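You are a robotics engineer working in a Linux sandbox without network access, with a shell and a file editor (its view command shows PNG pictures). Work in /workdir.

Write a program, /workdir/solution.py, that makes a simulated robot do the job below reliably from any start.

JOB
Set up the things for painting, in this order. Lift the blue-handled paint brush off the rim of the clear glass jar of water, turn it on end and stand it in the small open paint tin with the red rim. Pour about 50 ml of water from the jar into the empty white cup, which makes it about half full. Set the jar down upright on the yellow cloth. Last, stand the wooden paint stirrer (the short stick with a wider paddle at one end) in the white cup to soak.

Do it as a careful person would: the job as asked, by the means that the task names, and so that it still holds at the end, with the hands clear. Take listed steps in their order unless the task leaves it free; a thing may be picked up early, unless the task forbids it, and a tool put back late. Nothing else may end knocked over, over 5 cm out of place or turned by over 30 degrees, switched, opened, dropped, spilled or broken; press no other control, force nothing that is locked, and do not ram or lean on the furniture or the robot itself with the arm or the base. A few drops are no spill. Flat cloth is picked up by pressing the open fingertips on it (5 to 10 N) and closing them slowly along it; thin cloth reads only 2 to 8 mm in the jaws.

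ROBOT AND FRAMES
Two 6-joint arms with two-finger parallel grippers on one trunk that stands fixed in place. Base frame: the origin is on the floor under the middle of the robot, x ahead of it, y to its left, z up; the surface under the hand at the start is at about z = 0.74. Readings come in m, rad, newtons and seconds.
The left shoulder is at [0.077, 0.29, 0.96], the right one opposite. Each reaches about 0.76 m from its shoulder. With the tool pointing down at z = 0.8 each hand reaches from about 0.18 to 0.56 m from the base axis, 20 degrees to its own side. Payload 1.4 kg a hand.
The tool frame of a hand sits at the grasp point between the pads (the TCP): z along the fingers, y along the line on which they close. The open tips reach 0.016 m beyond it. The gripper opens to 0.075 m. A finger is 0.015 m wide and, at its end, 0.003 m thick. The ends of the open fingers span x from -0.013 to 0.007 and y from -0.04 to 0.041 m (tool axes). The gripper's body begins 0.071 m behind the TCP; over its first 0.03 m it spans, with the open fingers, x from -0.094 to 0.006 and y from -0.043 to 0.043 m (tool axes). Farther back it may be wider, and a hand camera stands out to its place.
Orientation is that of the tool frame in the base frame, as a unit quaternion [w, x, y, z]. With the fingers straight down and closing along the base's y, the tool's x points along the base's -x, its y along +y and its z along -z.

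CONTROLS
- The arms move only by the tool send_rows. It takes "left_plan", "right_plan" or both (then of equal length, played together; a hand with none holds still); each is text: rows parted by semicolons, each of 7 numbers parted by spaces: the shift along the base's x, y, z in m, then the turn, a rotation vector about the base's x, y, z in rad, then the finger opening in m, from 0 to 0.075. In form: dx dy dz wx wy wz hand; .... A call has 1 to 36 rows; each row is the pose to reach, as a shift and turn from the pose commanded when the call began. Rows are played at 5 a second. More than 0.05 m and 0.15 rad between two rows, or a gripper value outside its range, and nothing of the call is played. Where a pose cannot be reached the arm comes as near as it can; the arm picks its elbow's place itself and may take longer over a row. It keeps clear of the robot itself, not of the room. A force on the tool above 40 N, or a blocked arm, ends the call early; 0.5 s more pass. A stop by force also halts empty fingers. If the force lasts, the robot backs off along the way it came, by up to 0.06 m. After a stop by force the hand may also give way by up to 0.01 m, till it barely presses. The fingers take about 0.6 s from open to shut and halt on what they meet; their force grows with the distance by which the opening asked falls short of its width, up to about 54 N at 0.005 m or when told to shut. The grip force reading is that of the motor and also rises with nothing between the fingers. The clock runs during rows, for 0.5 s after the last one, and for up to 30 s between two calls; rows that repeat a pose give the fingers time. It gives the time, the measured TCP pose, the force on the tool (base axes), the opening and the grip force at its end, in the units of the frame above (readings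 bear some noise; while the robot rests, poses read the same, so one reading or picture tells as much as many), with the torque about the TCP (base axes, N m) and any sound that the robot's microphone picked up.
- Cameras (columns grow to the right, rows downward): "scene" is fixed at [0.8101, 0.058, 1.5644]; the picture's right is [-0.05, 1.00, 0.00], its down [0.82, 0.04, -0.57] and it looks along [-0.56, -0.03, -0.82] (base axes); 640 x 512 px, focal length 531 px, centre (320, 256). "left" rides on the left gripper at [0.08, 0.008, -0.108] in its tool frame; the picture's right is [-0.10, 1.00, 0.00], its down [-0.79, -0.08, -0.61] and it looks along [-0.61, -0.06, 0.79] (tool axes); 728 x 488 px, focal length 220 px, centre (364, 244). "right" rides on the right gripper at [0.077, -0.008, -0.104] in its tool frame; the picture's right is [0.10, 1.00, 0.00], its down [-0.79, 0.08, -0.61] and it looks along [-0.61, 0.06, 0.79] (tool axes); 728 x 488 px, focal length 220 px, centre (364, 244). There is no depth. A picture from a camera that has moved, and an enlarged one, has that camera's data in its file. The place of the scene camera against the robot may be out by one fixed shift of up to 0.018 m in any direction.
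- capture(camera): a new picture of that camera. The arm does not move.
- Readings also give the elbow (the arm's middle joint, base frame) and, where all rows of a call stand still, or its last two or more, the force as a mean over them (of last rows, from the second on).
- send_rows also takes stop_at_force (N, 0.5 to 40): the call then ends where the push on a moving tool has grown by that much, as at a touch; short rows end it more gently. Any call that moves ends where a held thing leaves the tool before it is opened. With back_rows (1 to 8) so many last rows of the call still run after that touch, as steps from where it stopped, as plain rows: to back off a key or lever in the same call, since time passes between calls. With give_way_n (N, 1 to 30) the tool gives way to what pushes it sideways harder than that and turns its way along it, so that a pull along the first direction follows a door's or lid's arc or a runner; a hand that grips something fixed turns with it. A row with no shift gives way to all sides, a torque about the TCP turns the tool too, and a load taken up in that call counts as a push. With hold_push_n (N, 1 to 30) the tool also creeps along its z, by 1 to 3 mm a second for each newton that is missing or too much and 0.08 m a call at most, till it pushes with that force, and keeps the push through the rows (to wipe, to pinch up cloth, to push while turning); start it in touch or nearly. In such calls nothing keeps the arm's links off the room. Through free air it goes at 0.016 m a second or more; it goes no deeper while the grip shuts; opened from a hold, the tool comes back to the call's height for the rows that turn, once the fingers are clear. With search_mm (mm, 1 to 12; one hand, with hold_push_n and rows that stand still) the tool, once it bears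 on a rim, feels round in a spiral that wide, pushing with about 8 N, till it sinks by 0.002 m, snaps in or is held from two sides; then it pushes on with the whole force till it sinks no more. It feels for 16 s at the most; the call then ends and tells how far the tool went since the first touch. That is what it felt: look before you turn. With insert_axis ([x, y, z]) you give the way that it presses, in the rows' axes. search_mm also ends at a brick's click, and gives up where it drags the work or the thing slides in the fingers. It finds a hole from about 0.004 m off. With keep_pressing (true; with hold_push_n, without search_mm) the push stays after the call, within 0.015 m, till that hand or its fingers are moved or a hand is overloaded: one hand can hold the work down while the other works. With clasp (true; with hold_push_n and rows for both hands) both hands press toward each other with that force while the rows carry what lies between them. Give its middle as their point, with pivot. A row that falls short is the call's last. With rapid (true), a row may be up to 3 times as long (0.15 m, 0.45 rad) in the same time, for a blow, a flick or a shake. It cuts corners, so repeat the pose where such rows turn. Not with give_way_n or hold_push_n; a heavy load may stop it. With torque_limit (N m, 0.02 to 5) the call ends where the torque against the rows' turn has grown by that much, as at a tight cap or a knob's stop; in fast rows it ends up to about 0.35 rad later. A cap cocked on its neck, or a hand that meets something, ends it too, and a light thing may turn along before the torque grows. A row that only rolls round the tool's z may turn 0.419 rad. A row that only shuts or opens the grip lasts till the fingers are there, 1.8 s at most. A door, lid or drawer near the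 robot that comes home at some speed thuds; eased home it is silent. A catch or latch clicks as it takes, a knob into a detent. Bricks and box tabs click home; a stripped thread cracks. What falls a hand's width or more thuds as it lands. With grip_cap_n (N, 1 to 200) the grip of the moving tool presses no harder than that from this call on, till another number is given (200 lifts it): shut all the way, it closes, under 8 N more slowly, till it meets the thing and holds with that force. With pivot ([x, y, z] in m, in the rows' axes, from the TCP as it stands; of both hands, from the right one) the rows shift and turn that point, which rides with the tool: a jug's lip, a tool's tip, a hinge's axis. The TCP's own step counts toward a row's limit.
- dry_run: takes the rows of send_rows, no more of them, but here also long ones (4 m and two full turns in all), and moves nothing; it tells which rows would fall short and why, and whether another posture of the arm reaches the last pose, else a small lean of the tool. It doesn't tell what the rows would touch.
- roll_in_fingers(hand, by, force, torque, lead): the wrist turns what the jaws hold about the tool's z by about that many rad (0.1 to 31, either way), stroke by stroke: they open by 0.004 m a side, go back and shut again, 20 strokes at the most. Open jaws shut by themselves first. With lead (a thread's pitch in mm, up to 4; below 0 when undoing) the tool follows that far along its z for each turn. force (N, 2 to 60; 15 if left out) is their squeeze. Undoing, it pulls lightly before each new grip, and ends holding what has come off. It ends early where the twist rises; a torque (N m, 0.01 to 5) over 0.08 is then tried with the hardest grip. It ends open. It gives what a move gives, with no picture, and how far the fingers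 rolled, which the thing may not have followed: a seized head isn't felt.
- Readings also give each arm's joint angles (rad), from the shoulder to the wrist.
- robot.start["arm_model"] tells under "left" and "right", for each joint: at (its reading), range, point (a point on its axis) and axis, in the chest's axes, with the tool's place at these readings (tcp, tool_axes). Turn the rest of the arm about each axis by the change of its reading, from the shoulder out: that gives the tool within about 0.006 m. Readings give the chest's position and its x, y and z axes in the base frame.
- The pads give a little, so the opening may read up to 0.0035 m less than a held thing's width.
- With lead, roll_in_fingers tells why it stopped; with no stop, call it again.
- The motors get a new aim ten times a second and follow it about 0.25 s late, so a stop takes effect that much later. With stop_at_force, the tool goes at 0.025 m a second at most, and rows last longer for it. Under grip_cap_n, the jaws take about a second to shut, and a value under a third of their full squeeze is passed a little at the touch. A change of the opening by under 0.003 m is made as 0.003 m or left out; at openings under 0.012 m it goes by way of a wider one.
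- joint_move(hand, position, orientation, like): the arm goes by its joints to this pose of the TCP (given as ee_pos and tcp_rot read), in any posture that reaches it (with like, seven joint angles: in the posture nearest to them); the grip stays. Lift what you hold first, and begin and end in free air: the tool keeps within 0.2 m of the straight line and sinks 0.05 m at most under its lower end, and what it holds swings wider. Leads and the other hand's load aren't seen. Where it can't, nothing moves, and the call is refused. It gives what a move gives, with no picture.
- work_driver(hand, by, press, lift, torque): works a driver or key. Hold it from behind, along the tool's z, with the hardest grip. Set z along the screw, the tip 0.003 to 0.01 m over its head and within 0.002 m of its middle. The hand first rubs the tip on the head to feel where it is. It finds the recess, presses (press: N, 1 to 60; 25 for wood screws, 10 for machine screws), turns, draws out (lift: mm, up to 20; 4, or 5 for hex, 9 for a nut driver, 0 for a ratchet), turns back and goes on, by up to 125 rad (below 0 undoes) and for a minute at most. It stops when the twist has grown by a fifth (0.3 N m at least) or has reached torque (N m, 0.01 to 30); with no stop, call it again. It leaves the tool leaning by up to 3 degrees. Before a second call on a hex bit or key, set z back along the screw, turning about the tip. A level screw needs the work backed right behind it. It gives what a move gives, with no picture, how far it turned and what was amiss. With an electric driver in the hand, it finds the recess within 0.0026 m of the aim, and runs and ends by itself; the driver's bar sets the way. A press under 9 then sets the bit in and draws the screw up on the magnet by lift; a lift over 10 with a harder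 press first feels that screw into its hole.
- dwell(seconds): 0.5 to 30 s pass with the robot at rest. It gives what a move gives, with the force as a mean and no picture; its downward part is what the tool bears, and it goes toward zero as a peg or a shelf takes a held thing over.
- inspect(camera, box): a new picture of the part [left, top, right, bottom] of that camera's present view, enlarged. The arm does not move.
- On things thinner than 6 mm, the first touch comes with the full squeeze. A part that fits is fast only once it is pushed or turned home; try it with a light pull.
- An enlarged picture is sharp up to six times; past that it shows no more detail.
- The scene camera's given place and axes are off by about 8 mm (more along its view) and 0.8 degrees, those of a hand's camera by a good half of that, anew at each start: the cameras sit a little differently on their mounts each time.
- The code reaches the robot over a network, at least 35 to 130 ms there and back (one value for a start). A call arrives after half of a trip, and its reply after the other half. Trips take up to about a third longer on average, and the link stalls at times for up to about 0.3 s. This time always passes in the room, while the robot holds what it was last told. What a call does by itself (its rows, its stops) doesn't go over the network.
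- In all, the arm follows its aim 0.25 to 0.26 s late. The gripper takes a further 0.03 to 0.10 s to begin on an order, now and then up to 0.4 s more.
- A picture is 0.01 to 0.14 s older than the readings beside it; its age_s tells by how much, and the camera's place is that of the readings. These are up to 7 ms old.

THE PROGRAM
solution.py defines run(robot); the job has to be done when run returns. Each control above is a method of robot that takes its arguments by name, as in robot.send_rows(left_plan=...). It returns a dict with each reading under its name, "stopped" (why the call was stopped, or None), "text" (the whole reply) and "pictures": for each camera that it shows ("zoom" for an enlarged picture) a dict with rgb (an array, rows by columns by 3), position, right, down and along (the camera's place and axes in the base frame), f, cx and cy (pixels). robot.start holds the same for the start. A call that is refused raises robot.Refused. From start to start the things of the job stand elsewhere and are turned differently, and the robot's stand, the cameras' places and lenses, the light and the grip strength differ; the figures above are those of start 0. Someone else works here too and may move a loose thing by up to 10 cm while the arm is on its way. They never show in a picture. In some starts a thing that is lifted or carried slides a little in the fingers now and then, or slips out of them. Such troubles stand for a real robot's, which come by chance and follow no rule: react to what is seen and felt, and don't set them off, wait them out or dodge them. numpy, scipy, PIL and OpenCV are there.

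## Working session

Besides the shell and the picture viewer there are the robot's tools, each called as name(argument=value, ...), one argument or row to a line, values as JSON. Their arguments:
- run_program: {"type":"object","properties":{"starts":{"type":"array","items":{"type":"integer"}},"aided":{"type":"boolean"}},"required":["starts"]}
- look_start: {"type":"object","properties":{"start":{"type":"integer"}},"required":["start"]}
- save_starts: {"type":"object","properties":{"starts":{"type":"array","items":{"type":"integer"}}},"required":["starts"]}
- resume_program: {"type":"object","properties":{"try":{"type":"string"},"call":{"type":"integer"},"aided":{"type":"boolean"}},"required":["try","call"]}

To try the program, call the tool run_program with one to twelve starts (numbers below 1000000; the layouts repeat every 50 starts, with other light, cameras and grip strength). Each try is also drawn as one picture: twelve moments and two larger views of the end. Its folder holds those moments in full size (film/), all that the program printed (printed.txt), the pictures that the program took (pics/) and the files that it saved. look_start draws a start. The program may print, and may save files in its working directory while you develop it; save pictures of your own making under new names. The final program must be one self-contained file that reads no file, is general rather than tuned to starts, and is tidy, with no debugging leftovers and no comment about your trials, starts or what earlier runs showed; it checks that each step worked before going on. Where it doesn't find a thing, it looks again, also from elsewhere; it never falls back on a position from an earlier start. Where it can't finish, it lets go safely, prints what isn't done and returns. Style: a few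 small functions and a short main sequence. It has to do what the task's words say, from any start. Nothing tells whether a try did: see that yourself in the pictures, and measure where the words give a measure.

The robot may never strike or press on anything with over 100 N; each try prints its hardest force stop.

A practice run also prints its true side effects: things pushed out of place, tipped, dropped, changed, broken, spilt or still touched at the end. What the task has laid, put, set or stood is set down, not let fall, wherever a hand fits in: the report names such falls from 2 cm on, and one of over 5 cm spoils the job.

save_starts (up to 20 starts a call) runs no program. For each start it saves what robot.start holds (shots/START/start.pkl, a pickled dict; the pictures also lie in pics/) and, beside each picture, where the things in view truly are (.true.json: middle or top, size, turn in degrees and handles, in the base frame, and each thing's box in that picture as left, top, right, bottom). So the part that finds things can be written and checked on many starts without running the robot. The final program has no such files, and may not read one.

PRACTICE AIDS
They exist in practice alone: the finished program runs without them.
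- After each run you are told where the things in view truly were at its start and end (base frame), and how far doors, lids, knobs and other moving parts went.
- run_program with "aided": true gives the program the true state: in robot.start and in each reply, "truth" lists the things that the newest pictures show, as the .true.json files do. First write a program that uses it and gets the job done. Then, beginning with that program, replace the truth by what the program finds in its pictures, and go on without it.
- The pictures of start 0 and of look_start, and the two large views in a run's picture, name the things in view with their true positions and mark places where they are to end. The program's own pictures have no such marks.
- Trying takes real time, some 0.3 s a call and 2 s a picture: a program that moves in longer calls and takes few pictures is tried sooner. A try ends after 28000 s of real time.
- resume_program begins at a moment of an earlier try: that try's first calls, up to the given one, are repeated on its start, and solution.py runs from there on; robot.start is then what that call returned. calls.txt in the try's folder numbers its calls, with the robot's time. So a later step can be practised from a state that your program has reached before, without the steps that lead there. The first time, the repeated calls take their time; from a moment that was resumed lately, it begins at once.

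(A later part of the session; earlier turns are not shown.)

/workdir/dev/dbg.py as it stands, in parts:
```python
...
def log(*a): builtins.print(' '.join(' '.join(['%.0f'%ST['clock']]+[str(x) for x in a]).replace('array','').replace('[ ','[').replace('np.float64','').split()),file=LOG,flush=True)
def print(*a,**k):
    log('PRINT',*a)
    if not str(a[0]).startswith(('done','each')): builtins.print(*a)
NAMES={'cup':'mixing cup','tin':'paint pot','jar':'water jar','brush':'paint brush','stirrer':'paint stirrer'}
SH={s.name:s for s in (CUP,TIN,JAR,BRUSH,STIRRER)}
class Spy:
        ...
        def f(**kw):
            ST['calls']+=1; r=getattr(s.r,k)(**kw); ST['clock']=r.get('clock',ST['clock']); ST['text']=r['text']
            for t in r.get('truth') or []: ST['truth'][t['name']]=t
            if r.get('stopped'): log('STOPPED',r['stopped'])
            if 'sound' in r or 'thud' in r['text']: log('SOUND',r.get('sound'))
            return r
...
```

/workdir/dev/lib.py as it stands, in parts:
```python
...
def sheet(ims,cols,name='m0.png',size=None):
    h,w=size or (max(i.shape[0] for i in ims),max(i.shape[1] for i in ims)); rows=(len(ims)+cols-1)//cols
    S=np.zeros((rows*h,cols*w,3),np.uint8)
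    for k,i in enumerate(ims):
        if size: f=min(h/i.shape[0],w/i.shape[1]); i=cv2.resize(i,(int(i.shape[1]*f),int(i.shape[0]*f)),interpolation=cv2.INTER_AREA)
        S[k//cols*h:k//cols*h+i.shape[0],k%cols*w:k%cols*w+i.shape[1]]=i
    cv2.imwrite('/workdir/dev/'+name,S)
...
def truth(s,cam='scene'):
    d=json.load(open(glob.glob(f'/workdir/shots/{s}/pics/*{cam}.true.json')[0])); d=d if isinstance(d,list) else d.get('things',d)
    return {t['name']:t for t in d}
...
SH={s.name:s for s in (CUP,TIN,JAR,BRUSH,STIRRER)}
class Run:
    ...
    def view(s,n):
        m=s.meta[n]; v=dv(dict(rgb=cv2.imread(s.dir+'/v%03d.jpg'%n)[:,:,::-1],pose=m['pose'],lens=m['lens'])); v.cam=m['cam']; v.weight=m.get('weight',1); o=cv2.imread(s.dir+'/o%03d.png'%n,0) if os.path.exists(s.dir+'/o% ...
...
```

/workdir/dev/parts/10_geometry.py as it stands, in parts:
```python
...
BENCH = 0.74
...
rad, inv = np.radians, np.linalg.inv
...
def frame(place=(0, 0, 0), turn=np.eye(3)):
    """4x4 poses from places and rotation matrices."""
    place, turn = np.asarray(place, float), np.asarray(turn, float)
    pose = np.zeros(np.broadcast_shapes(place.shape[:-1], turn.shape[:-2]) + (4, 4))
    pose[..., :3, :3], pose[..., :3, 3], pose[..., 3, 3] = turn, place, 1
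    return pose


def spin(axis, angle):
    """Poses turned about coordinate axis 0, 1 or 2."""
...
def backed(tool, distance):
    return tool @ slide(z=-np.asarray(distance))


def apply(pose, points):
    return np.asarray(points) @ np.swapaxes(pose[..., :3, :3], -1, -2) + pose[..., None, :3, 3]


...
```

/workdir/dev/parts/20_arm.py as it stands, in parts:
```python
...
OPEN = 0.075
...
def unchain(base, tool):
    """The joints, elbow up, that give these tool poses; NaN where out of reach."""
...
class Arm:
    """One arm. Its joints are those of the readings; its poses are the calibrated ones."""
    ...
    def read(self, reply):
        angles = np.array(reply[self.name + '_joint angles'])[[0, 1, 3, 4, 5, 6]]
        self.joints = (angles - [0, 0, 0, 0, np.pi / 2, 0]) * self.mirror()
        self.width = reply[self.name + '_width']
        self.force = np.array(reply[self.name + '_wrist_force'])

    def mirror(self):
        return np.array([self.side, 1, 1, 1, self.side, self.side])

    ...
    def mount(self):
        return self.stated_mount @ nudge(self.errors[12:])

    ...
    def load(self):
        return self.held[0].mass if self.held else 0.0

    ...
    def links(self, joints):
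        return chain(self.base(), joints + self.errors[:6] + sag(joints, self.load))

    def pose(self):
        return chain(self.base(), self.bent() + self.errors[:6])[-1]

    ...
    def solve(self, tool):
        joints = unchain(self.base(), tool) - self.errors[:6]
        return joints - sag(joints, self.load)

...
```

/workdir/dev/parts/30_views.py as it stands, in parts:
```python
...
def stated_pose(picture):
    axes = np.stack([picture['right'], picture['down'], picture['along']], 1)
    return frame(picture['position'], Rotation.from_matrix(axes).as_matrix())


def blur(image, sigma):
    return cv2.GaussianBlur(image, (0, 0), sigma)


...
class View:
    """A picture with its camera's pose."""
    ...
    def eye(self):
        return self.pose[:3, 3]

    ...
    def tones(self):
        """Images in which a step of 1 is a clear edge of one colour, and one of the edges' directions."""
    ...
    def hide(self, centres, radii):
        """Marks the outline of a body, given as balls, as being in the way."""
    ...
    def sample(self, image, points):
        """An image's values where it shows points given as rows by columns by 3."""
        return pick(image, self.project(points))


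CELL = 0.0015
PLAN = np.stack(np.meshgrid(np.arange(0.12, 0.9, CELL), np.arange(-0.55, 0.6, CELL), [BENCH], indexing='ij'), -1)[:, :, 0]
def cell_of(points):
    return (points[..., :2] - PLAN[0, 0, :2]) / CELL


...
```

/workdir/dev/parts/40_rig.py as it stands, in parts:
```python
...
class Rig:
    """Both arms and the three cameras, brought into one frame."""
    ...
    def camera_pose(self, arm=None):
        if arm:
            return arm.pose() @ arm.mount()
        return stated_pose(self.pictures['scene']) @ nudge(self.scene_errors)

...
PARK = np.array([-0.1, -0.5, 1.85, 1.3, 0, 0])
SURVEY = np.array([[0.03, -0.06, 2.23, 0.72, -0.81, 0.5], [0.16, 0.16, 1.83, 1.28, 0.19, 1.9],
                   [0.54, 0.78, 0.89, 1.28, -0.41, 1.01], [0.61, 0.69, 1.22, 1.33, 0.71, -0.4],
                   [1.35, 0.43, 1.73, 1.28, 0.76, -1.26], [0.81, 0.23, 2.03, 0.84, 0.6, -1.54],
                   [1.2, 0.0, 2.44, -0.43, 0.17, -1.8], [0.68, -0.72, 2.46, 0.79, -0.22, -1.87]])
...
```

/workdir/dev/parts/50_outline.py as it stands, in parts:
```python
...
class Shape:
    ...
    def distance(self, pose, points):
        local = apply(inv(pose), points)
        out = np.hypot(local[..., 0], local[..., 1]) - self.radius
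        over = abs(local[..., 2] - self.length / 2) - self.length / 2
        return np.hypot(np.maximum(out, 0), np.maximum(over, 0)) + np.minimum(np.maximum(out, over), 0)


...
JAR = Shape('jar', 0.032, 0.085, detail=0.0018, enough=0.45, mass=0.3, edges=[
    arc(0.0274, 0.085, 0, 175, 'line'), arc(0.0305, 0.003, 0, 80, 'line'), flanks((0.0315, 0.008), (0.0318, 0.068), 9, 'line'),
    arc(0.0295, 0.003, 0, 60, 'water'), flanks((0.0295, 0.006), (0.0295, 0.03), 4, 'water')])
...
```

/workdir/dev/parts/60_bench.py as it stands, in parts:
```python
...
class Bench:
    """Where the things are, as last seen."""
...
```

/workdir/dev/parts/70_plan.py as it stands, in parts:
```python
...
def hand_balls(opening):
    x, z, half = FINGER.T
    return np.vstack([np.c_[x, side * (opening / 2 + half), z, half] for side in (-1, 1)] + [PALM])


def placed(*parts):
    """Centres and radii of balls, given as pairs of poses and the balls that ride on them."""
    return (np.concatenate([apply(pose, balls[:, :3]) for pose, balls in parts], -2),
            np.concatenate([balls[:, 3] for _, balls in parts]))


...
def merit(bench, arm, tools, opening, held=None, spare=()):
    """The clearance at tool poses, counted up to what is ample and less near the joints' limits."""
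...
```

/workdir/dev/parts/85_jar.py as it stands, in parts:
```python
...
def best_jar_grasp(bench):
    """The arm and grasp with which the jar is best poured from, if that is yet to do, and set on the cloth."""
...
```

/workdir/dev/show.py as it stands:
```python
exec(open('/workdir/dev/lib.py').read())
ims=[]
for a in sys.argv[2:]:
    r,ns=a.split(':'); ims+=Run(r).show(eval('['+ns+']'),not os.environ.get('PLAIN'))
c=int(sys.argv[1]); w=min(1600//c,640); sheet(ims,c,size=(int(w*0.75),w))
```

View /workdir/runs/026_start66/film.png

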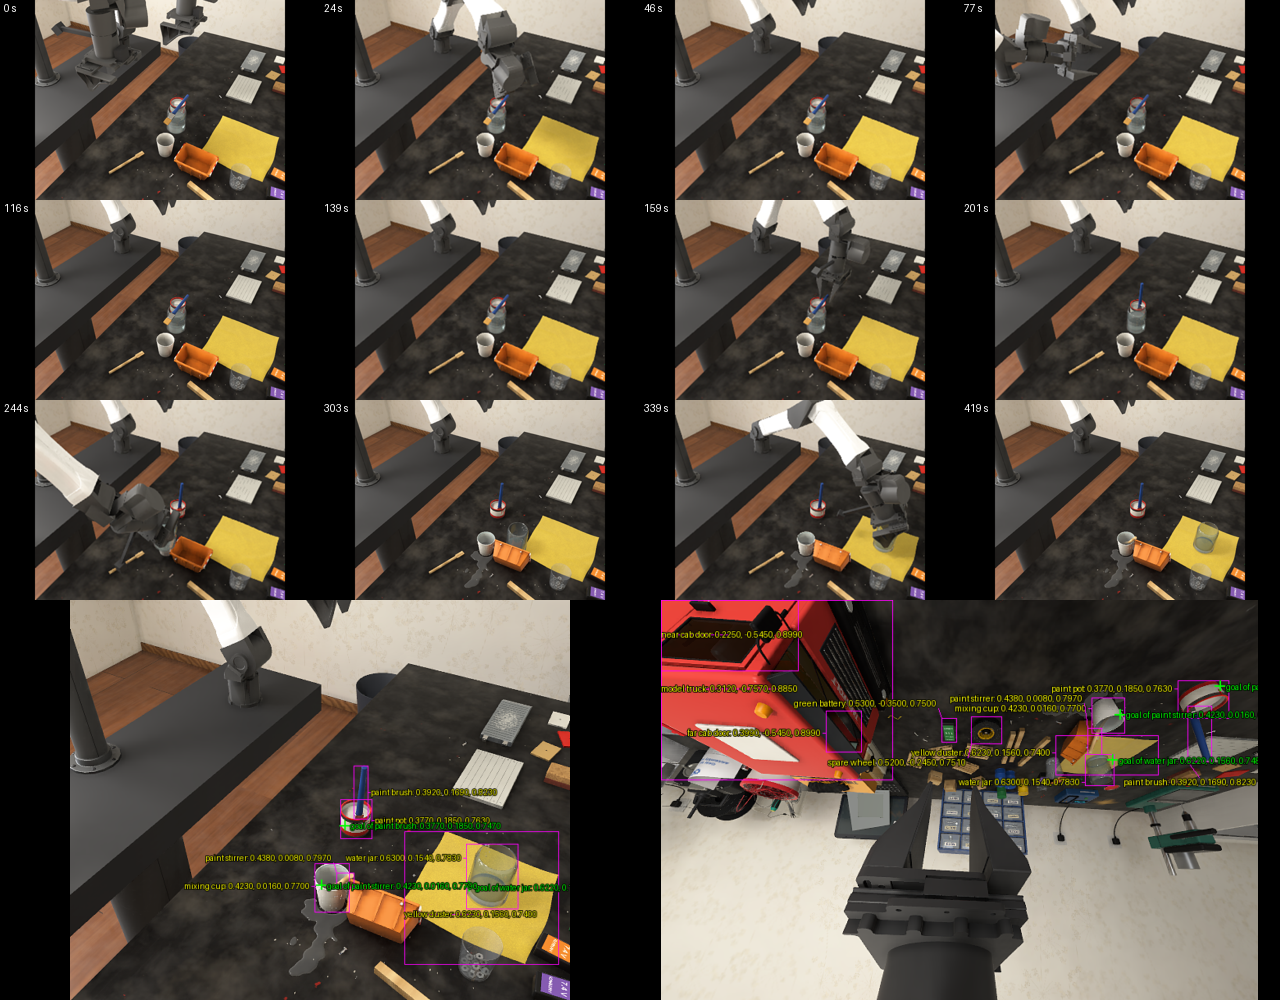

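```bash
cd /workdir/dev; python show.py 4 026_start66:114,115,116,126,127,128,132,133,134,141,142,147
```

```text
(no output)
```

View /workdir/dev/m0.png

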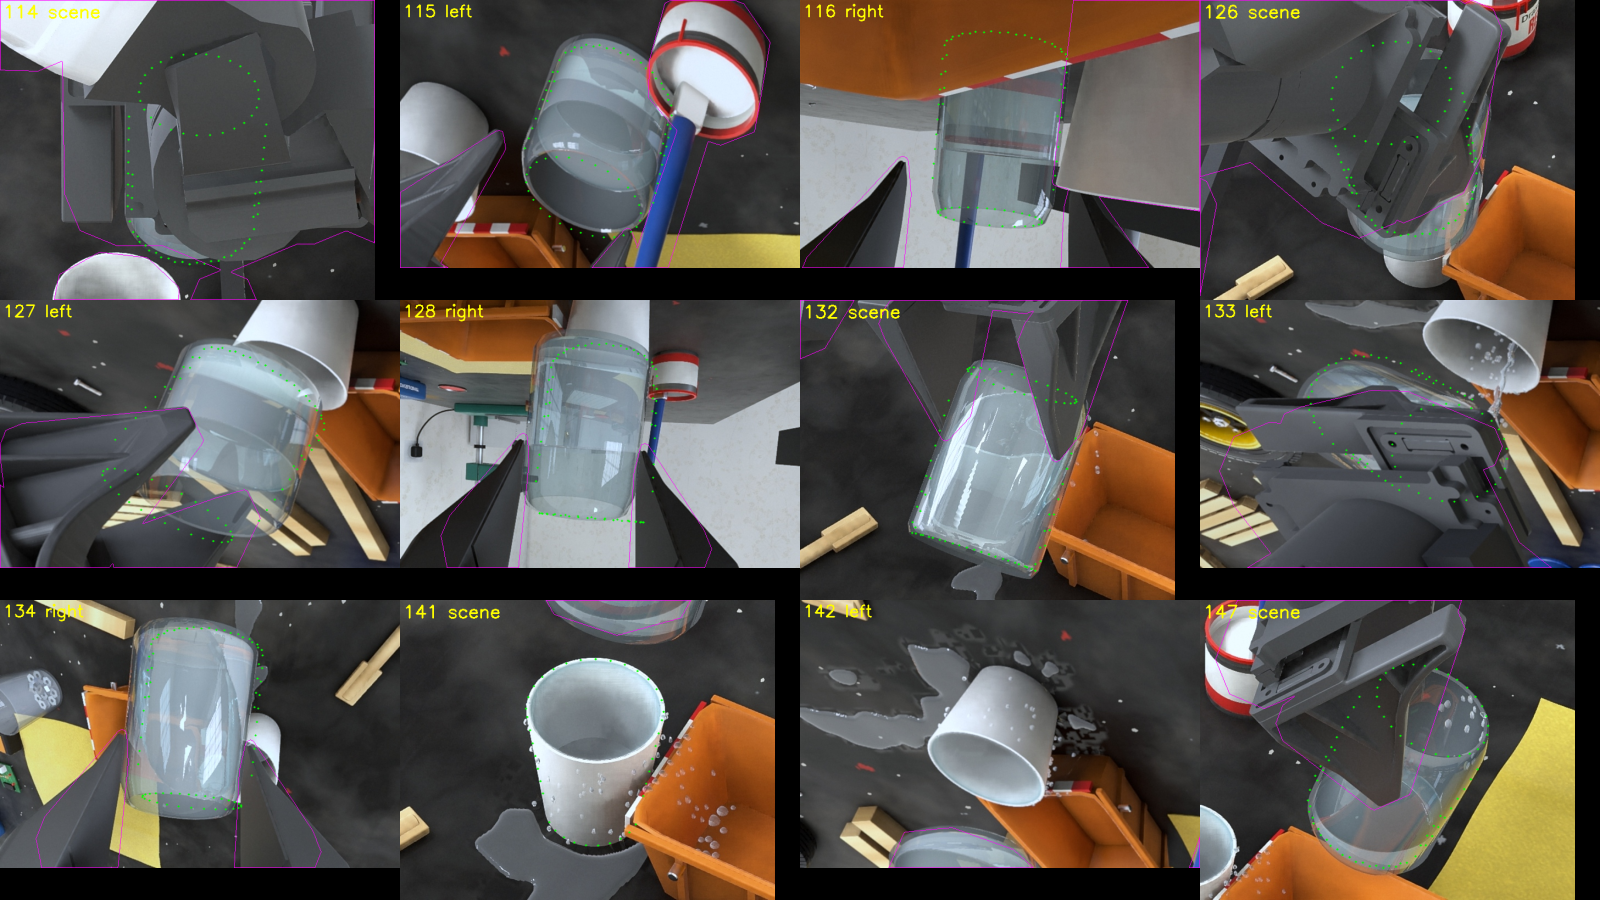

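```bash
cd /workdir/dev; ls ../runs/026_start66/ck*; cat > w12.py <<'E'
exec(open('/workdir/dev/lib.py').read())
def restore(path):
    d=pickle.load(open(path,'rb')); r=Rig.__new__(Rig); r.__dict__.update(d['rig']); r.robot=None; r.arms=[]; r.sightings=[]
    for a in d['arms']:
        x=Arm.__new__(Arm); x.__dict__.update(a); x.held=x.held and (SH[x.held[0]],x.held[1]); r.arms.append(x)
    b=Bench(r); b.__dict__.update(d['bench']); b.places={SH[k]:p for k,p in d['places'].items()}; return b
def plan_img(b):
    im=np.dstack([np.clip(b.clutter*8000,0,160).astype(np.uint8)]*3); im[b.clutter==0]=(0,0,200)
    for s,p in b.places.items():
        for q in apply(p,s.skin): i,j=cell_of(q); cv2.circle(im,(int(j),int(i)),1,(0,255,0),-1)
    return im
if __name__=='__main__':
    C=sorted(glob.glob('/workdir/runs/026_start66/ck*.pkl'),key=lambda f:int(f.split('ck')[-1][:-4]))
    b=restore(C[2]); b.cloth=restore(C[3]).cloth; arm,g=best_jar_grasp(b); print(arm.name,np.degrees(arm.solve(g)))
    im=plan_img(b)
    for d in np.arange(0.08,-0.01,-0.01):
        t=backed(g,d); c,r=placed((t,hand_balls(OPEN))); print('%.2f'%d,'merit %.0f'%(merit(b,arm,t[None],OPEN,spare=[JAR])[0]*1e3),'cam',c[31]*1e3,(b.distance(c[31],[JAR])-r[31])*1e3)
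        i,j=cell_of(c[31]); cv2.circle(im,(int(j),int(i)),int(r[31]/CELL),(255,255,0),1)
    print(truth(16)['model skip'])
    cv2.imwrite('m0.png',cv2.resize(im[80:420,150:620],None,fx=2,fy=2))
E
python w12.py
```

```text
../runs/026_start66/ck110.pkl
../runs/026_start66/ck142.pkl
../runs/026_start66/ck204.pkl
../runs/026_start66/ck241.pkl
../runs/026_start66/ck267.pkl
../runs/026_start66/ck289.pkl
../runs/026_start66/ck321.pkl
../runs/026_start66/ck91.pkl
right [ 37.94  67.45  55.02  46.37 -57.37 -72.46]
0.08 merit 20 cam [513.93 -65.81 812.83] [47.57]
0.07 merit 19 cam [509.64 -58.39 807.68] [41.22]
0.06 merit 20 cam [505.35 -50.97 802.53] [36.16]
0.05 merit 20 cam [501.07 -43.54 797.38] [30.16]
0.04 merit 22 cam [496.78 -36.12 792.23] [25.71]
0.03 merit 20 cam [492.5  -28.7  787.08] [23.53]
0.02 merit 21 cam [488.21 -21.27 781.93] [23.91]
0.01 merit 16 cam [483.92 -13.85 776.78] [16.79]
0.00 merit 9 cam [479.64  -6.43 771.63] [10.08]
{'name': 'model skip', 'centre': [0.53, 0.005, 0.763], 'size': [0.108, 0.086, 0.046], 'yaw': 0.0, 'tilt': 0, 'foot_top_z': [0.74, 0.786], 'box': [162, 305, 256, 386]}
```

View /workdir/dev/m0.png

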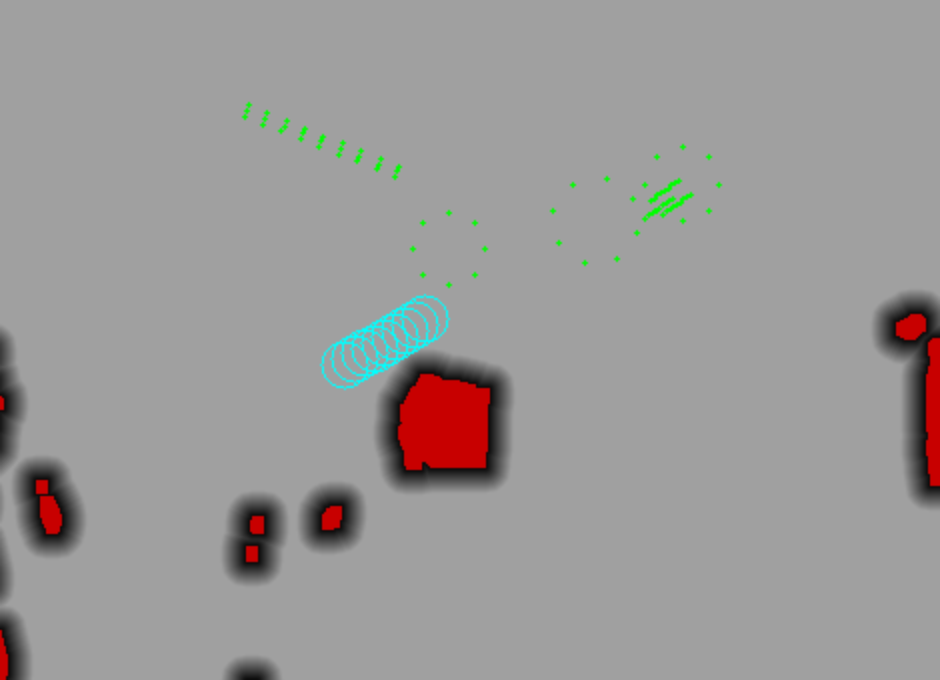

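```bash
cd /workdir/dev; ls ../runs/026_start66/pics | head -24 | tr '\n' ' '; cat $(ls ../runs/026_start66/pics/*.json | sed -n 5p) | head -c 600; python - <<'E'
exec(open('/workdir/dev/lib.py').read())
for n,t in truth(16).items():
    if 'size' in t: print(n,t['centre'][:2],t['size'],end='; ')
E
```

```text
000_left.json 000_left.png 000_right.json 000_right.png 000_scene.json 000_scene.png 004_scene.json 004_scene.png 006_left.json 006_left.png 009_left.json 009_left.png 011_left.json 011_left.png 014_left.json 014_left.png 016_left.json 016_left.png 019_left.json 019_left.png 022_left.json 022_left.png 024_left.json 024_left.png {"position": [0.2088, 0.216, 1.0319], "right": [-0.1943, 0.6426, -0.7412], "down": [0.6719, 0.6377, 0.3767], "along": [0.7147, -0.4248, -0.5556], "f": 220.5, "cx": 364.0, "cy": 244.0, "age_s": 0.028}paint brush [0.406, 0.121] [0.158, 0.018, 0.012]; paint pot [0.371, 0.197] [0.054, 0.053, 0.045]; water jar [0.405, 0.12] [0.064, 0.064, 0.085]; mixing cup [0.424, 0.011] [0.054, 0.053, 0.06]; paint stirrer [0.344, -0.084] [0.122, 0.014, 0.008]; stray screw [0.464, 0.543] [0.014, 0.005, 0.005]; model skip [0.53, 0.005] [0.108, 0.086, 0.046]; spare floor panel [0.545, 0.45] [0.16, 0.1, 0.008]; spare wheel [0.52, -0.245] [0.086, 0.086, 0.022]; model timber [0.6, -0.16] [0.014, 0.15, 0.014]; 
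```

```bash
cd /workdir/dev; cat > w13.py <<'E'
exec(open('/workdir/dev/w12.py').read().split("if __name__")[0])
def sightings(run):
    C=sorted(glob.glob(f'/workdir/runs/{run}/ck*.pkl'),key=lambda f:int(f.split('ck')[-1][:-4])); b=restore(C[0]); V=[]
    for f in sorted(glob.glob(f'/workdir/runs/{run}/pics/*.json')):
        if 'true' in f: continue
        n,cam=os.path.basename(f)[:-5].split('_')[:2]
        if not 0<int(n)<=40: continue
        p=json.load(open(f)); p['rgb']=cv2.imread(f[:-4]+'png')[:,:,::-1]
        if cam=='scene': pose=b.rig.camera_pose()
        else:
            a=b.rig.arms[cam=='right']; j=unchain(a.stated_base,stated_pose(p)@inv(a.stated_mount)); pose=a.links(j)[-1]@a.mount()
        if np.isfinite(pose).all(): V.append(View(p,pose,b.rig.casts[cam]))
    return b,V
def baremask(view):
    rgb = blur(view.rgb, 1.0)
    light = np.log(rgb.mean(2) + 10)
    edge = np.hypot(cv2.Sobel(light, -1, 1, 0), cv2.Sobel(light, -1, 0, 1)) / 8
    bare = (edge < 0.075) & (np.ptp(rgb, axis=2) < 0.33 * (rgb.mean(2) + 25)) & (rgb.mean(2) < 175)
    return cv2.erode(bare.astype(np.float32), np.ones((3, 3)))
def outline(im,lay):
    for n,t in truth(lay).items():
        if 'size' in t:
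            c=apply(frame(t['centre'])@spin(2,rad(t['yaw'])),np.array([[1,1,0],[1,-1,0],[-1,-1,0],[-1,1,0]])*np.array(t['size'])/2)
            cv2.polylines(im,[cell_of(c)[:,::-1].astype(np.int32)],True,(0,255,0),1)
    return im
if __name__=='__main__':
    b,V=sightings('026_start66'); print(len(V)); ims=[]
    for h in (0.003,0.02,0.04,0.06):
        P=PLAN+h*Z; n=np.zeros(P.shape[:2]); f=n.copy()
        for v in V:
            steep=np.linalg.norm(P-v.eye,axis=-1)<3.2*(v.eye[2]-BENCH-h)
            n+=(v.sample(v.open,P)>0.99)&steep; f+=((v.sample(baremask(v),P)>0.99)|(v.sample(v.tones['yellow'],P)>1))&steep
        im=np.dstack([(255*f/np.maximum(n,1)).astype(np.uint8)]*3); im[f==1]=(0,160,255); im[f==0]=(0,0,200); ims.append(outline(im,16)[80:460,60:720])
    sheet(ims,2)
E
python w13.py
```

```text
15
```

View /workdir/dev/m0.png

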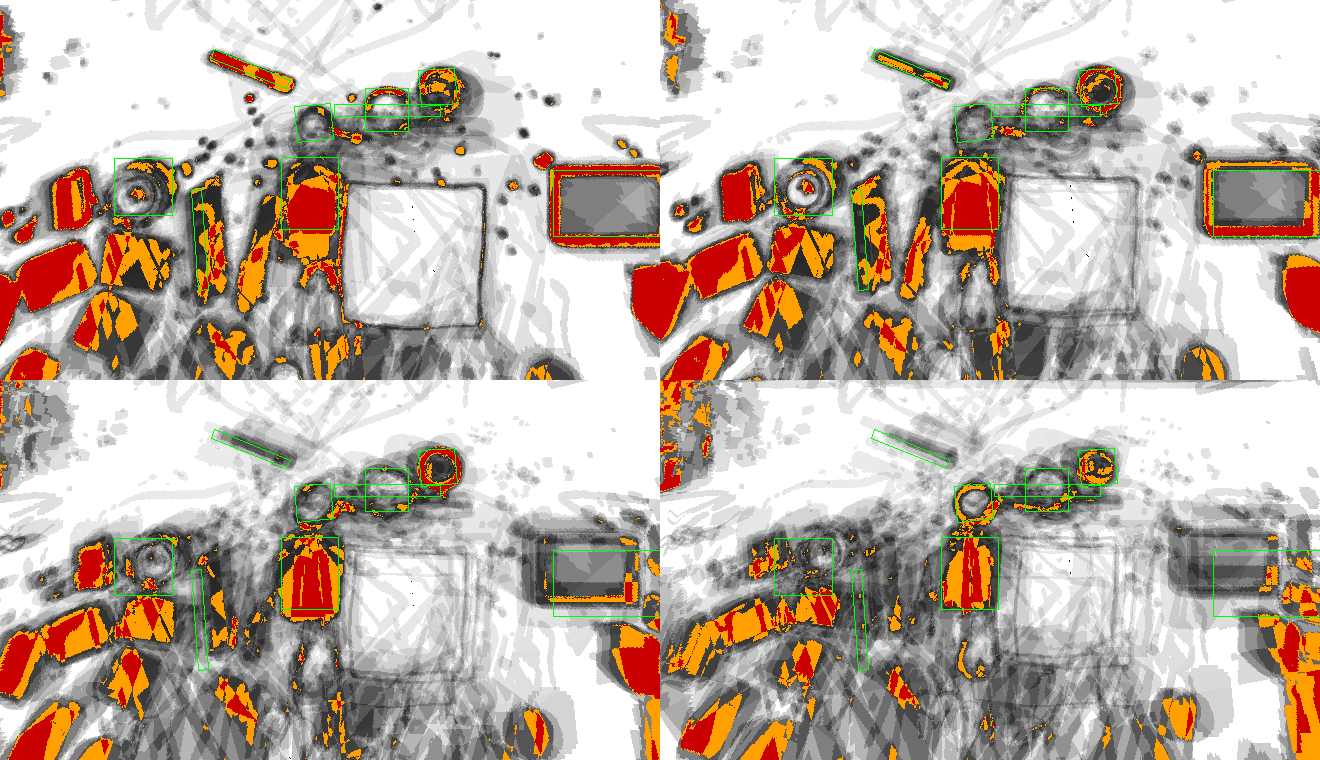

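```bash
cd /workdir/dev; cat > w14.py <<'E'
exec(open('/workdir/dev/w13.py').read().split("if __name__=='__main__':\n    b,V")[0])
ims=[]
for run,lay in(('026_start66',16),('026_start60',10),('026_start65',15)):
    b,V=sightings(run)
    for v in V:
        if v.rgb.shape[1]>700:
            a=b.rig.arms[int(v.eye[1]<0)]; best=None
            for a in b.rig.arms:
                t=v.pose@inv(a.mount()); j=a.solve(t); d=np.nan_to_num(abs(j*a.mirror()-np.vstack([SURVEY,PARK])).max(1).min(),nan=9)
                if best is None or d<best[0]: best=d,t
            for balls in np.split(hand_balls(OPEN),[10,20])[:2]:
                c,r=placed((best[1],balls)); v.hide(c,r+0.003)
        for s,p in b.places.items(): v.hide(apply(p,s.skin),0.003)
    M=[np.maximum(baremask(v),v.tones['yellow']>1) for v in V]
    for h in (0.008,0.038):
        P=PLAN+h*Z; n=np.zeros(P.shape[:2]); f=n.copy()
        for v,m in zip(V,M):
            seen=(v.sample(v.open,P)>0.99)&(np.linalg.norm(P-v.eye,axis=-1)<3.2*(v.eye[2]-BENCH-h)); n+=seen; f+=(v.sample(m,P)>0.99)&seen
        q=f/np.maximum(n,1); im=np.dstack([(255*q).astype(np.uint8)]*3); im[q<0.4]=(0,160,255); im[q<0.25]=(0,0,200); im[n==0]=(255,0,0); ims.append(outline(im,lay)[80:380,60:720])
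sheet(ims,2)
E
python w14.py
```

```text
(no output)
```

View /workdir/dev/m0.png

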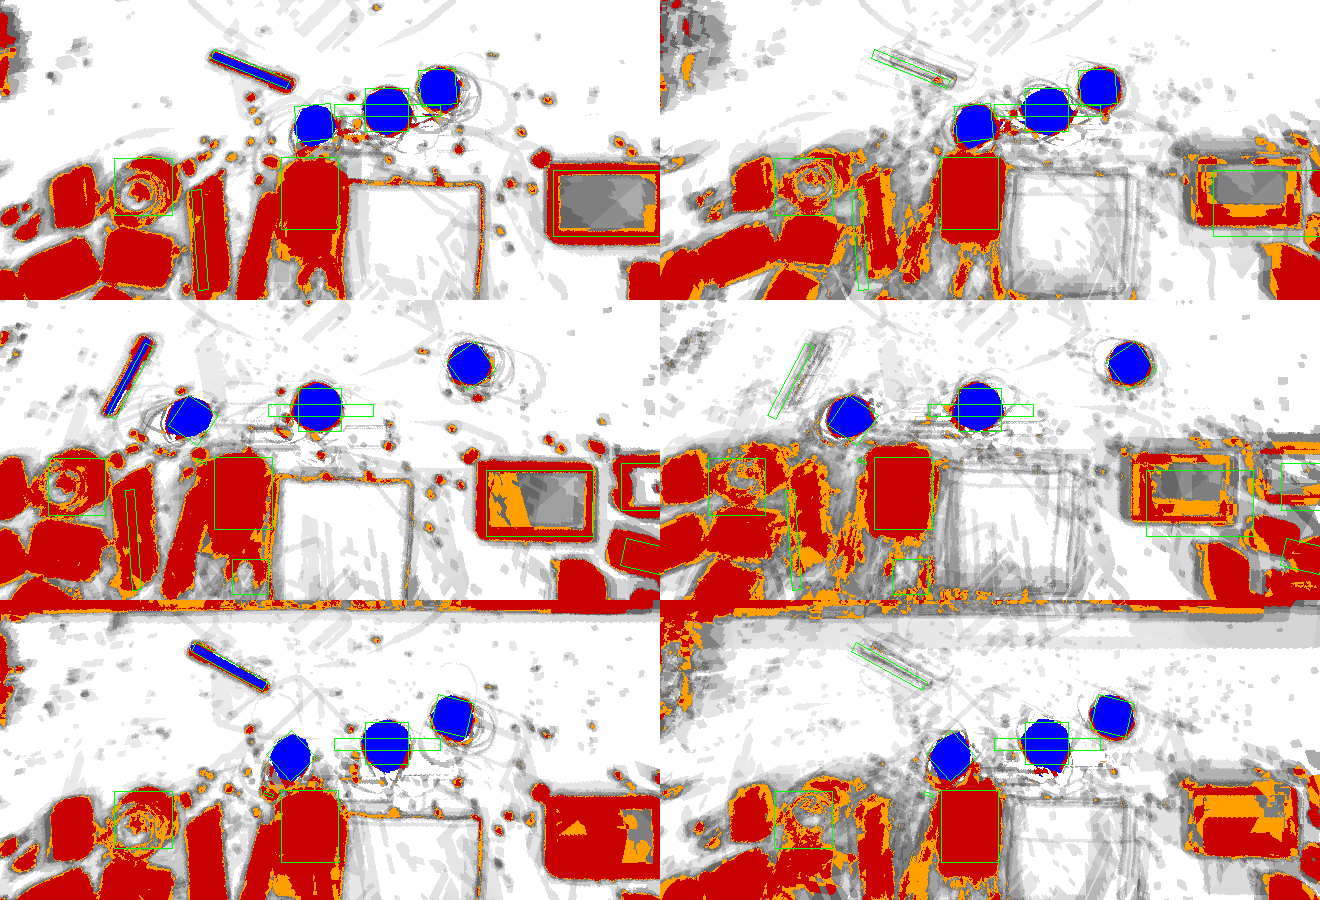

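```bash
cd /workdir/runs; awk '/holding brush/{f=1} f{print} /done: pour/{exit}' 026_start60/log.txt | cut -c1-175 | grep -v "fit cup\|each cloth\|CHECKP\|fit tin\|persist" | head -42; grep "fit brush" 026_start60/log.txt | tail -1
```

```text
171 pick_up #108 None (38s)
178 travel #109 ('left', ([-45.5, 3.8, 137.5, 37.4, -69.1, 91.5])) (13s)
178 fit brush v81 0.53/0.8 (s45/7 l96/1) d [0.8 0.3 2.2] 0 tilt 6 err [-2. -5. 7.4] 84 0.81
178 fit brush v81 0.60/1.1 (s55/10 l99/1) d [-4.8 -3.9 -12. ] 7 tilt 13 err [-1. -2.8 -8.3] 84 0.81
181 reach #114 ('left', ([0.4, 0.5, 0.3]), 'w8.3', ([-0.4, 0.9, 1. ])) (3s)
181 fit brush v85 0.39/0.8 (s30/7 l99/1) d [0.1 0.3 1.2] 0 tilt 5 err [-1.4 -5.2 8.6] 85 0.796
181 fit brush v85 0.57/1.1 (s52/10 l99/1) d [-5.6 -5.2 -15.5] 8 tilt 13 err [0.1 -3.5 -9.6] 85 0.796
185 reach #119 ('left', ([-1.6, 0.2, -0.7]), 'w8.3', ([0.2, 3.5, 1.2])) (5s)
198 touch_down #130 (True, ([354.3, 259.6, 735.1]), ([-0.3, -0.9, 4.5])) (55s)
200 grip #131 w16.2 (6s)
201 grip #132 w34.2 (6s)
214 fit brush v91 0.71/2.0 (s75/10 l62/10) d [8. 9.7 7.9] 8 tilt 45 err [-2. -2.3 2.4] 132 0.742
214 PRINT done: stand the brush in the tin
214 fit jar v96 0.66/3.0 (s58/10 l85/10 r75/10) d [1. -0. 0.] 0 tilt 0 err [-4.8 -4.5 0.5] 0 0.74
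214 PRINT each gauge [142.8 18.7 133.3 48.2 132.6 44.8]
214 best_jar_grasp #151 ('right', ([43.6, 32.8, 129.4, -39.1, -3.4, -5.3]), 'down 37') (4s)
227 travel #152 ('right', ([43.2, 12.8, 144.6, -34.6, -3.6, -5.4])) (11s)
227 fit jar v105 0.69/3.0 (s66/10 l83/10 r69/10) d [0. -0.1 0. ] 0 tilt 0 err [-4.7 -4.6 0.5] 0 0.74
233 reach #158 ('right', ([1.5, 0.6, 2.4]), 'w75.0', ([0.2, 0.1, -3.5])) (6s)
233 fit jar v108 0.68/2.8 (s66/10 l83/8 r68/10) d [0.2 -0.3 0. ] 0 tilt 0 err [-4.5 -4.9 0.5] 0 0.74
238 reach #164 ('right', ([-1.5, 0.5, 0.6]), 'w75.0', ([1. , 0.5, -3.5])) (6s)
240 grip #165 w63.3 (3s)
242 pick_up #166 None (42s)
249 STOPPED stopped in row 22 (right hand): the held thing left the tool; the commanded pose is now the measured one
249 SOUND None
249 PRINT the jar has slipped out of the fingers; trying again
249 fit jar v118 0.69/2.6 (s70/10 l75/10 r67/6) d [-0.6 0.2 0. ] 0 tilt 0 err [-6.1 -5.3 0.5] 0 0.74
249 fit jar v121 0.23/3.0 (s22/10 l27/10 r22/10) d [-1. -0.3 0. ] 0 tilt 0 err [319. -139.3 0.5] 0 0.74
249 fit jar v124 0.21/3.0 (s23/10 l15/10 r21/10) d [-1.9 3.7 0. ] 0 tilt 0 err [124.6 -13.8 0.5] 0 0.74
249 PRINT each gauge [128.5 24.6 126.4 42.1 123. 35.5]
249 best_jar_grasp #189 ('right', ([24.9, 30.5, 115.9, 5.9, -28.5, -49.2]), 'down 55') (1s)
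268 travel #190 ('right', ([18.9, 17.8, 117.9, 19.5, -29.9, -55.9])) (16s)
268 fit jar v133 0.74/2.7 (s69/10 l74/10 r81/7) d [0.4 0.5 0. ] 0 tilt 0 err [-5.7 -4.7 0.5] 0 0.74
272 reach #195 ('right', ([-1.2, 0.9, 0. ]), 'w75.0', ([-3.5, -2. , 0.6])) (8s)
272 fit jar v136 0.74/2.6 (s70/10 l77/9 r79/7) d [0.1 0.3 0. ] 0 tilt 0 err [-5.6 -4.4 0.5] 0 0.74
276 reach #199 ('right', ([0. , 0.8, -0.3]), 'w75.0', ([-2.6, -1.9, 1.2])) (7s)
277 grip #200 w63.6 (5s)
279 pick_up #201 None (55s)
297 travel #218 ('right', ([35.3, 27.5, 97.5, 55.5, 34.8, 91.9])) (29s)
299 fit jar v157 0.64/1.8 (s74/4 l61/6 r60/7) d [-1.9 1.6 -0. ] 0 tilt 0 err [-6.9 -5.7 1.4] 1 0.811
299 fit jar v157 0.67/1.8 (s78/4 l57/6 r63/8) d [-2.3 2.5 0. ] 2 tilt 2 err [-6.4 -6.3 1.4] 1 0.811
299 PRINT each gauge [110.7 4.9 123.7 30.4 123.7 50. ]
420 fit brush v220 0.71/2.0 (s74/10 l64/10) d [7.2 10.3 5.8] 7 tilt 46 err [-3. -2.6 -0.4] 132 0.742
```

View /workdir/runs/026_start60/film.png

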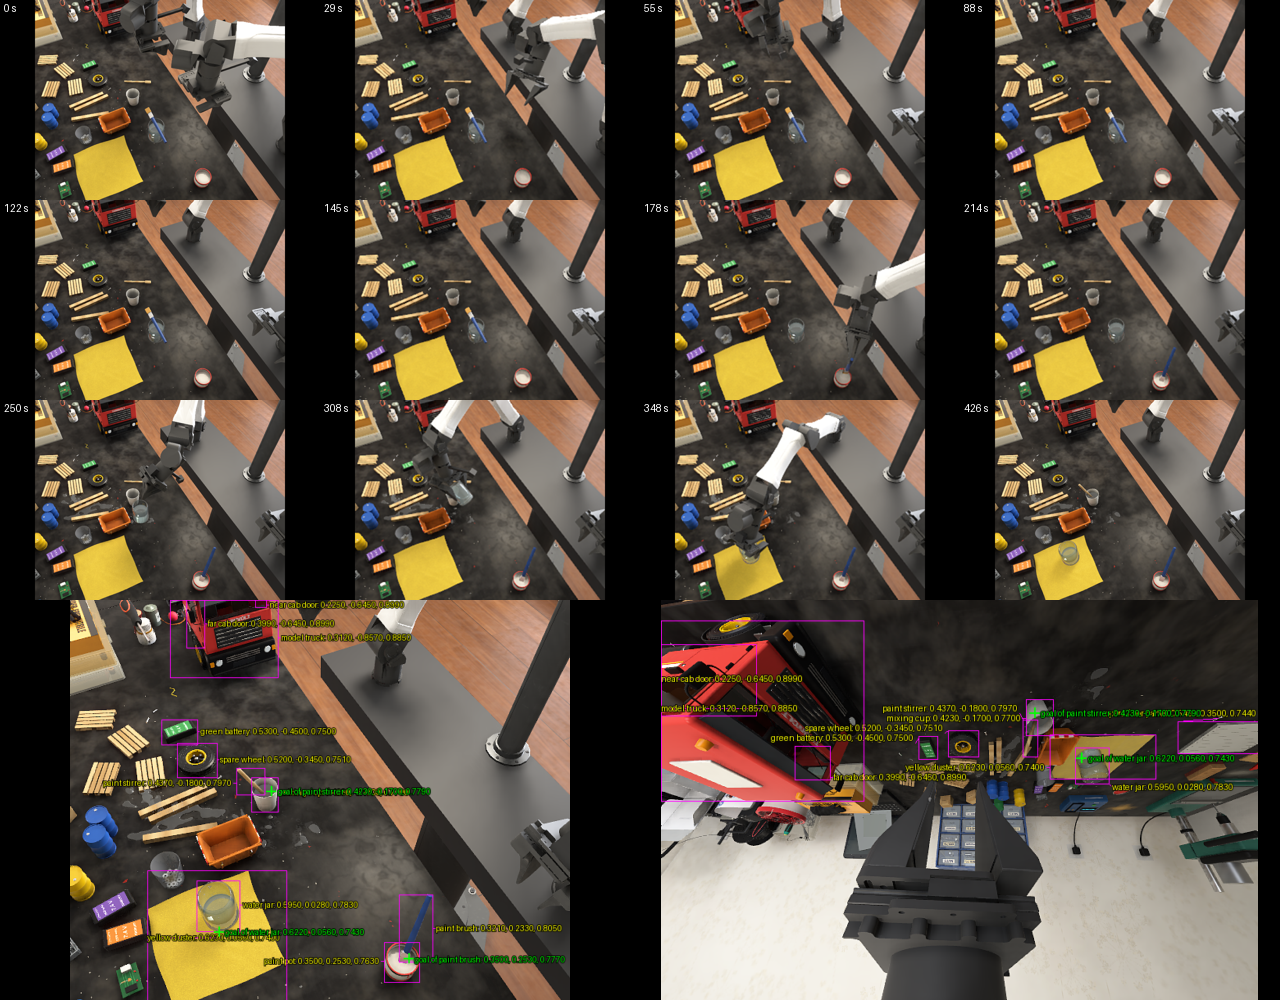

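```bash
cd /workdir/runs; sed -n '166,169p' 026_start60/calls.txt | cut -c1-150; python - <<'E'
import pickle,numpy as np
np.set_printoptions(precision=3,suppress=True)
d=pickle.load(open('/workdir/runs/026_start60/dbg.pkl','rb'))
for f in d['fits']:
    if f['views'][0] in(108,118): print(f['views'],f['pose'][:3,3],f['tools'][1][:3,3])
E
echo; awk '/holding brush/{f=1} f{print} /has not stayed/{exit}' 026_start62/log.txt | cut -c1-150 | grep -v "each cloth\|CHECKP\|persist"; echo; awk '/done: set the jar/{f=1} f{print} /missed/{exit}' 026_start3/log.txt | cut -c1-150 | grep -v "each cloth\|CHECKP\|persist"; echo; grep "fit stirrer" 026_start65/log.txt | tail -2; tail -4 026_start65/log.txt | cut -c1-150
```

```text
166 241.6 s send_rows
167 241.8 s inspect
168 242.0 s inspect
169 249.2 s send_rows
[108, 109, 110] [0.4   0.015 0.74 ] [ 0.372 -0.012  0.811]
[118, 119, 120] [ 0.418 -0.089  0.74 ] [ 0.403 -0.062  0.91 ]

163 pick_up #109 None (36s)
169 travel #110 ('left', ([-34.3, 26.3, 107.4, 55.2, -62.5, 79.7])) (12s)
169 fit brush v82 0.78/0.8 (s75/7 l99/1) d [1.8 2.1 1.4] 0 tilt 6 err [-0.3 0.4 0.7] 83 0.815
169 fit brush v82 0.82/0.8 (s79/7 l99/1) d [-1.1 -1.5 -1.4] 2 tilt 8 err [-1.6 -0.4 -2.5] 83 0.815
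169 fit tin v84 0.98/2.0 (s99/9 l84/0 r96/10) d [0.7 -0.3 0. ] 0 tilt 0 err [-4.1 -1.2 -0.5] 0 0.74
172 reach #116 ('left', ([1.1, 0.1, -0.2]), 'w8.1', ([0.4, 0.1, 0.8])) (3s)
172 fit brush v87 0.73/1.1 (s73/7 l99/1 r31/3) d [0.7 0.5 -1.3] 0 tilt 5 err [0.6 -0.8 -0.5] 84 0.804
172 fit brush v87 0.73/1.1 (s74/7 l99/1 r25/3) d [-2.3 -3.7 -3.2] 3 tilt 8 err [-0.5 -1.7 -2.7] 84 0.804
172 fit tin v90 0.98/1.9 (s99/9 l98/0 r93/10) d [0.3 0.1 0. ] 0 tilt 0 err [-3.8 -1.1 -0.5] 0 0.74
176 reach #123 ('left', ([-0.6, -0.1, 0.9]), 'w8.1', ([-0.1, 0.5, 0.9])) (4s)
181 touch_down #127 (True, ([431.6, 251.1, 749.1]), ([-2.9, 2.4, 1.3])) (12s)
182 grip #128 w16.2 (5s)
184 grip #129 w34.2 (3s)
193 fit tin v93 0.91/2.4 (s92/7 l93/7 r85/10) d [0.6 1.8 0. ] 0 tilt 0 err [-4.2 -1.3 -0.5] 0 0.74
193 fit brush v96 0.19/3.0 (s25/10 l10/10 r9/10) d [-4.2 3. -0.7] 4 tilt 46 err [ 7.3 -44.2 26.7] 21 0.738
193 PRINT the brush has not stayed in the tin; trying again

290 PRINT done: set the jar on the cloth
290 fit cup v149 0.96/3.0 (s98/10 l86/10 r99/10) d [0. -0.5 0. ] 0 tilt 0 err [6.8 -1.4 0. ] 0 0.74
290 fit stirrer v152 0.80/1.6 (s82/10 l65/6) d [-0.4 0.2 0. ] 0 tilt 90 err [7.9 -1.8 0. ] 0 0.74
290 fit stirrer v152 0.60/1.6 (s61/10 l55/6) d [-0.6 1.2 0. ] 1 tilt 90 err [7.7 -1.3 0. ] 0 0.74
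290 best_stick_grasp #220 ((0.007), 'right', ([43.3, 41.4, 106.9, 49.2, -3.4, 52.4])) (0s)
298 travel #221 ('right', ([36.3, 31. , 103.7, 59. , -12.6, 43.8])) (7s)
298 fit stirrer v154 0.87/2.4 (s87/8 l71/6 r89/10) d [-1.9 -0.2 0. ] 0 tilt 90 err [6. -2.1 0. ] 0 0.74
298 fit stirrer v154 0.65/2.4 (s66/8 l68/6 r63/10) d [-0.8 1.6 0. ] 2 tilt 90 err [6.8 -2.2 0. ] 0 0.74
302 reach #227 ('right', ([0.3, 0.2, 0.4]), 'w35.3', ([-0.9, -1. , 1.3])) (6s)
302 fit stirrer v157 0.91/2.3 (s91/7 l76/6 r93/10) d [0.5 -0.4 0. ] 0 tilt 90 err [6.5 -2.1 0. ] 0 0.74
302 fit stirrer v157 0.66/2.2 (s71/6 l76/6 r62/10) d [0.9 0.3 0. ] 0 tilt 90 err [6.8 -1.9 0. ] 0 0.74
307 reach #233 ('right', ([1.9, 2.1, 1.5]), 'w35.3', ([1.3, 0.5, -1.3])) (8s)
308 grip #234 w21.3 (3s)
310 touch_down #236 (True, ([229.5, -73.4, 759.7]), ([-2.9, -3.3, 2.8])) (3s)
313 grip #238 w0.0 (3s)
315 grip #239 w33.9 (3s)
317 PRINT the fingers missed the stirrer; trying again

338 fit stirrer v181 0.38/3.0 (s38/10 l42/10 r33/10) d [1.6 2.7 6. ] 3 tilt 30 err [4. -0.7 4.7] 59 0.743
338 fit stirrer v193 0.22/3.0 (s23/10 l22/10 r18/10) d [-0.5 -6.7 4.4] 4 tilt 34 err [-1.2 -2.4 1.1] 59 0.743
338 PRINT stopping: the stirrer no longer stands in the cup
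338 CHECKPOINT step 287 362MB
338 persist #287 None (0s)
338 end 1065s 362MB
```

```bash
cd /workdir/dev; grep -A7 "missed the stirrer" ../runs/026_start3/log.txt | cut -c1-150; python show.py 4 026_start65:181,182,193,194 026_start60:81,82,85,86 026_start3:157,159,160,162
```

```text
317 PRINT the fingers missed the stirrer; trying again
317 fit cup v160 0.98/2.0 (s99/10 l94/10 r0/0) d [-0.4 0.3 0. ] 0 tilt 0 err [6.4 -1.1 0. ] 0 0.74
317 fit stirrer v163 0.01/2.8 (s1/10 l0/8 r1/10) d [36.2 -5.2 0. ] 2 tilt 90 err [46.4 -70.7 0. ] 0 0.74
317 fit stirrer v163 0.01/2.8 (s1/10 l1/8 r1/10) d [36.4 -12.6 -0. ] 6 tilt 90 err [47.5 -69.2 -0. ] 0 0.74
317 fit stirrer v169 0.92/1.8 (s94/5 l78/6 r94/6) d [-0. -1. 0.] 0 tilt 90 err [5. -1.4 0. ] 0 0.74
317 fit stirrer v169 0.73/1.7 (s79/5 l79/6 r68/7) d [0.7 -1.6 0. ] 0 tilt 90 err [5.7 -1.8 0. ] 0 0.74
317 fit stirrer v172 0.91/1.6 (s94/5 l78/6 r91/4) d [-42.6 -7.3 0. ] 0 tilt 90 err [4.4 -1.7 0. ] 0 0.74
317 fit stirrer v172 0.78/1.4 (s78/5 l78/5 r78/4) d [-40.7 -8. 0. ] 0 tilt 90 err [6.2 -1.5 0. ] 0 0.74
```

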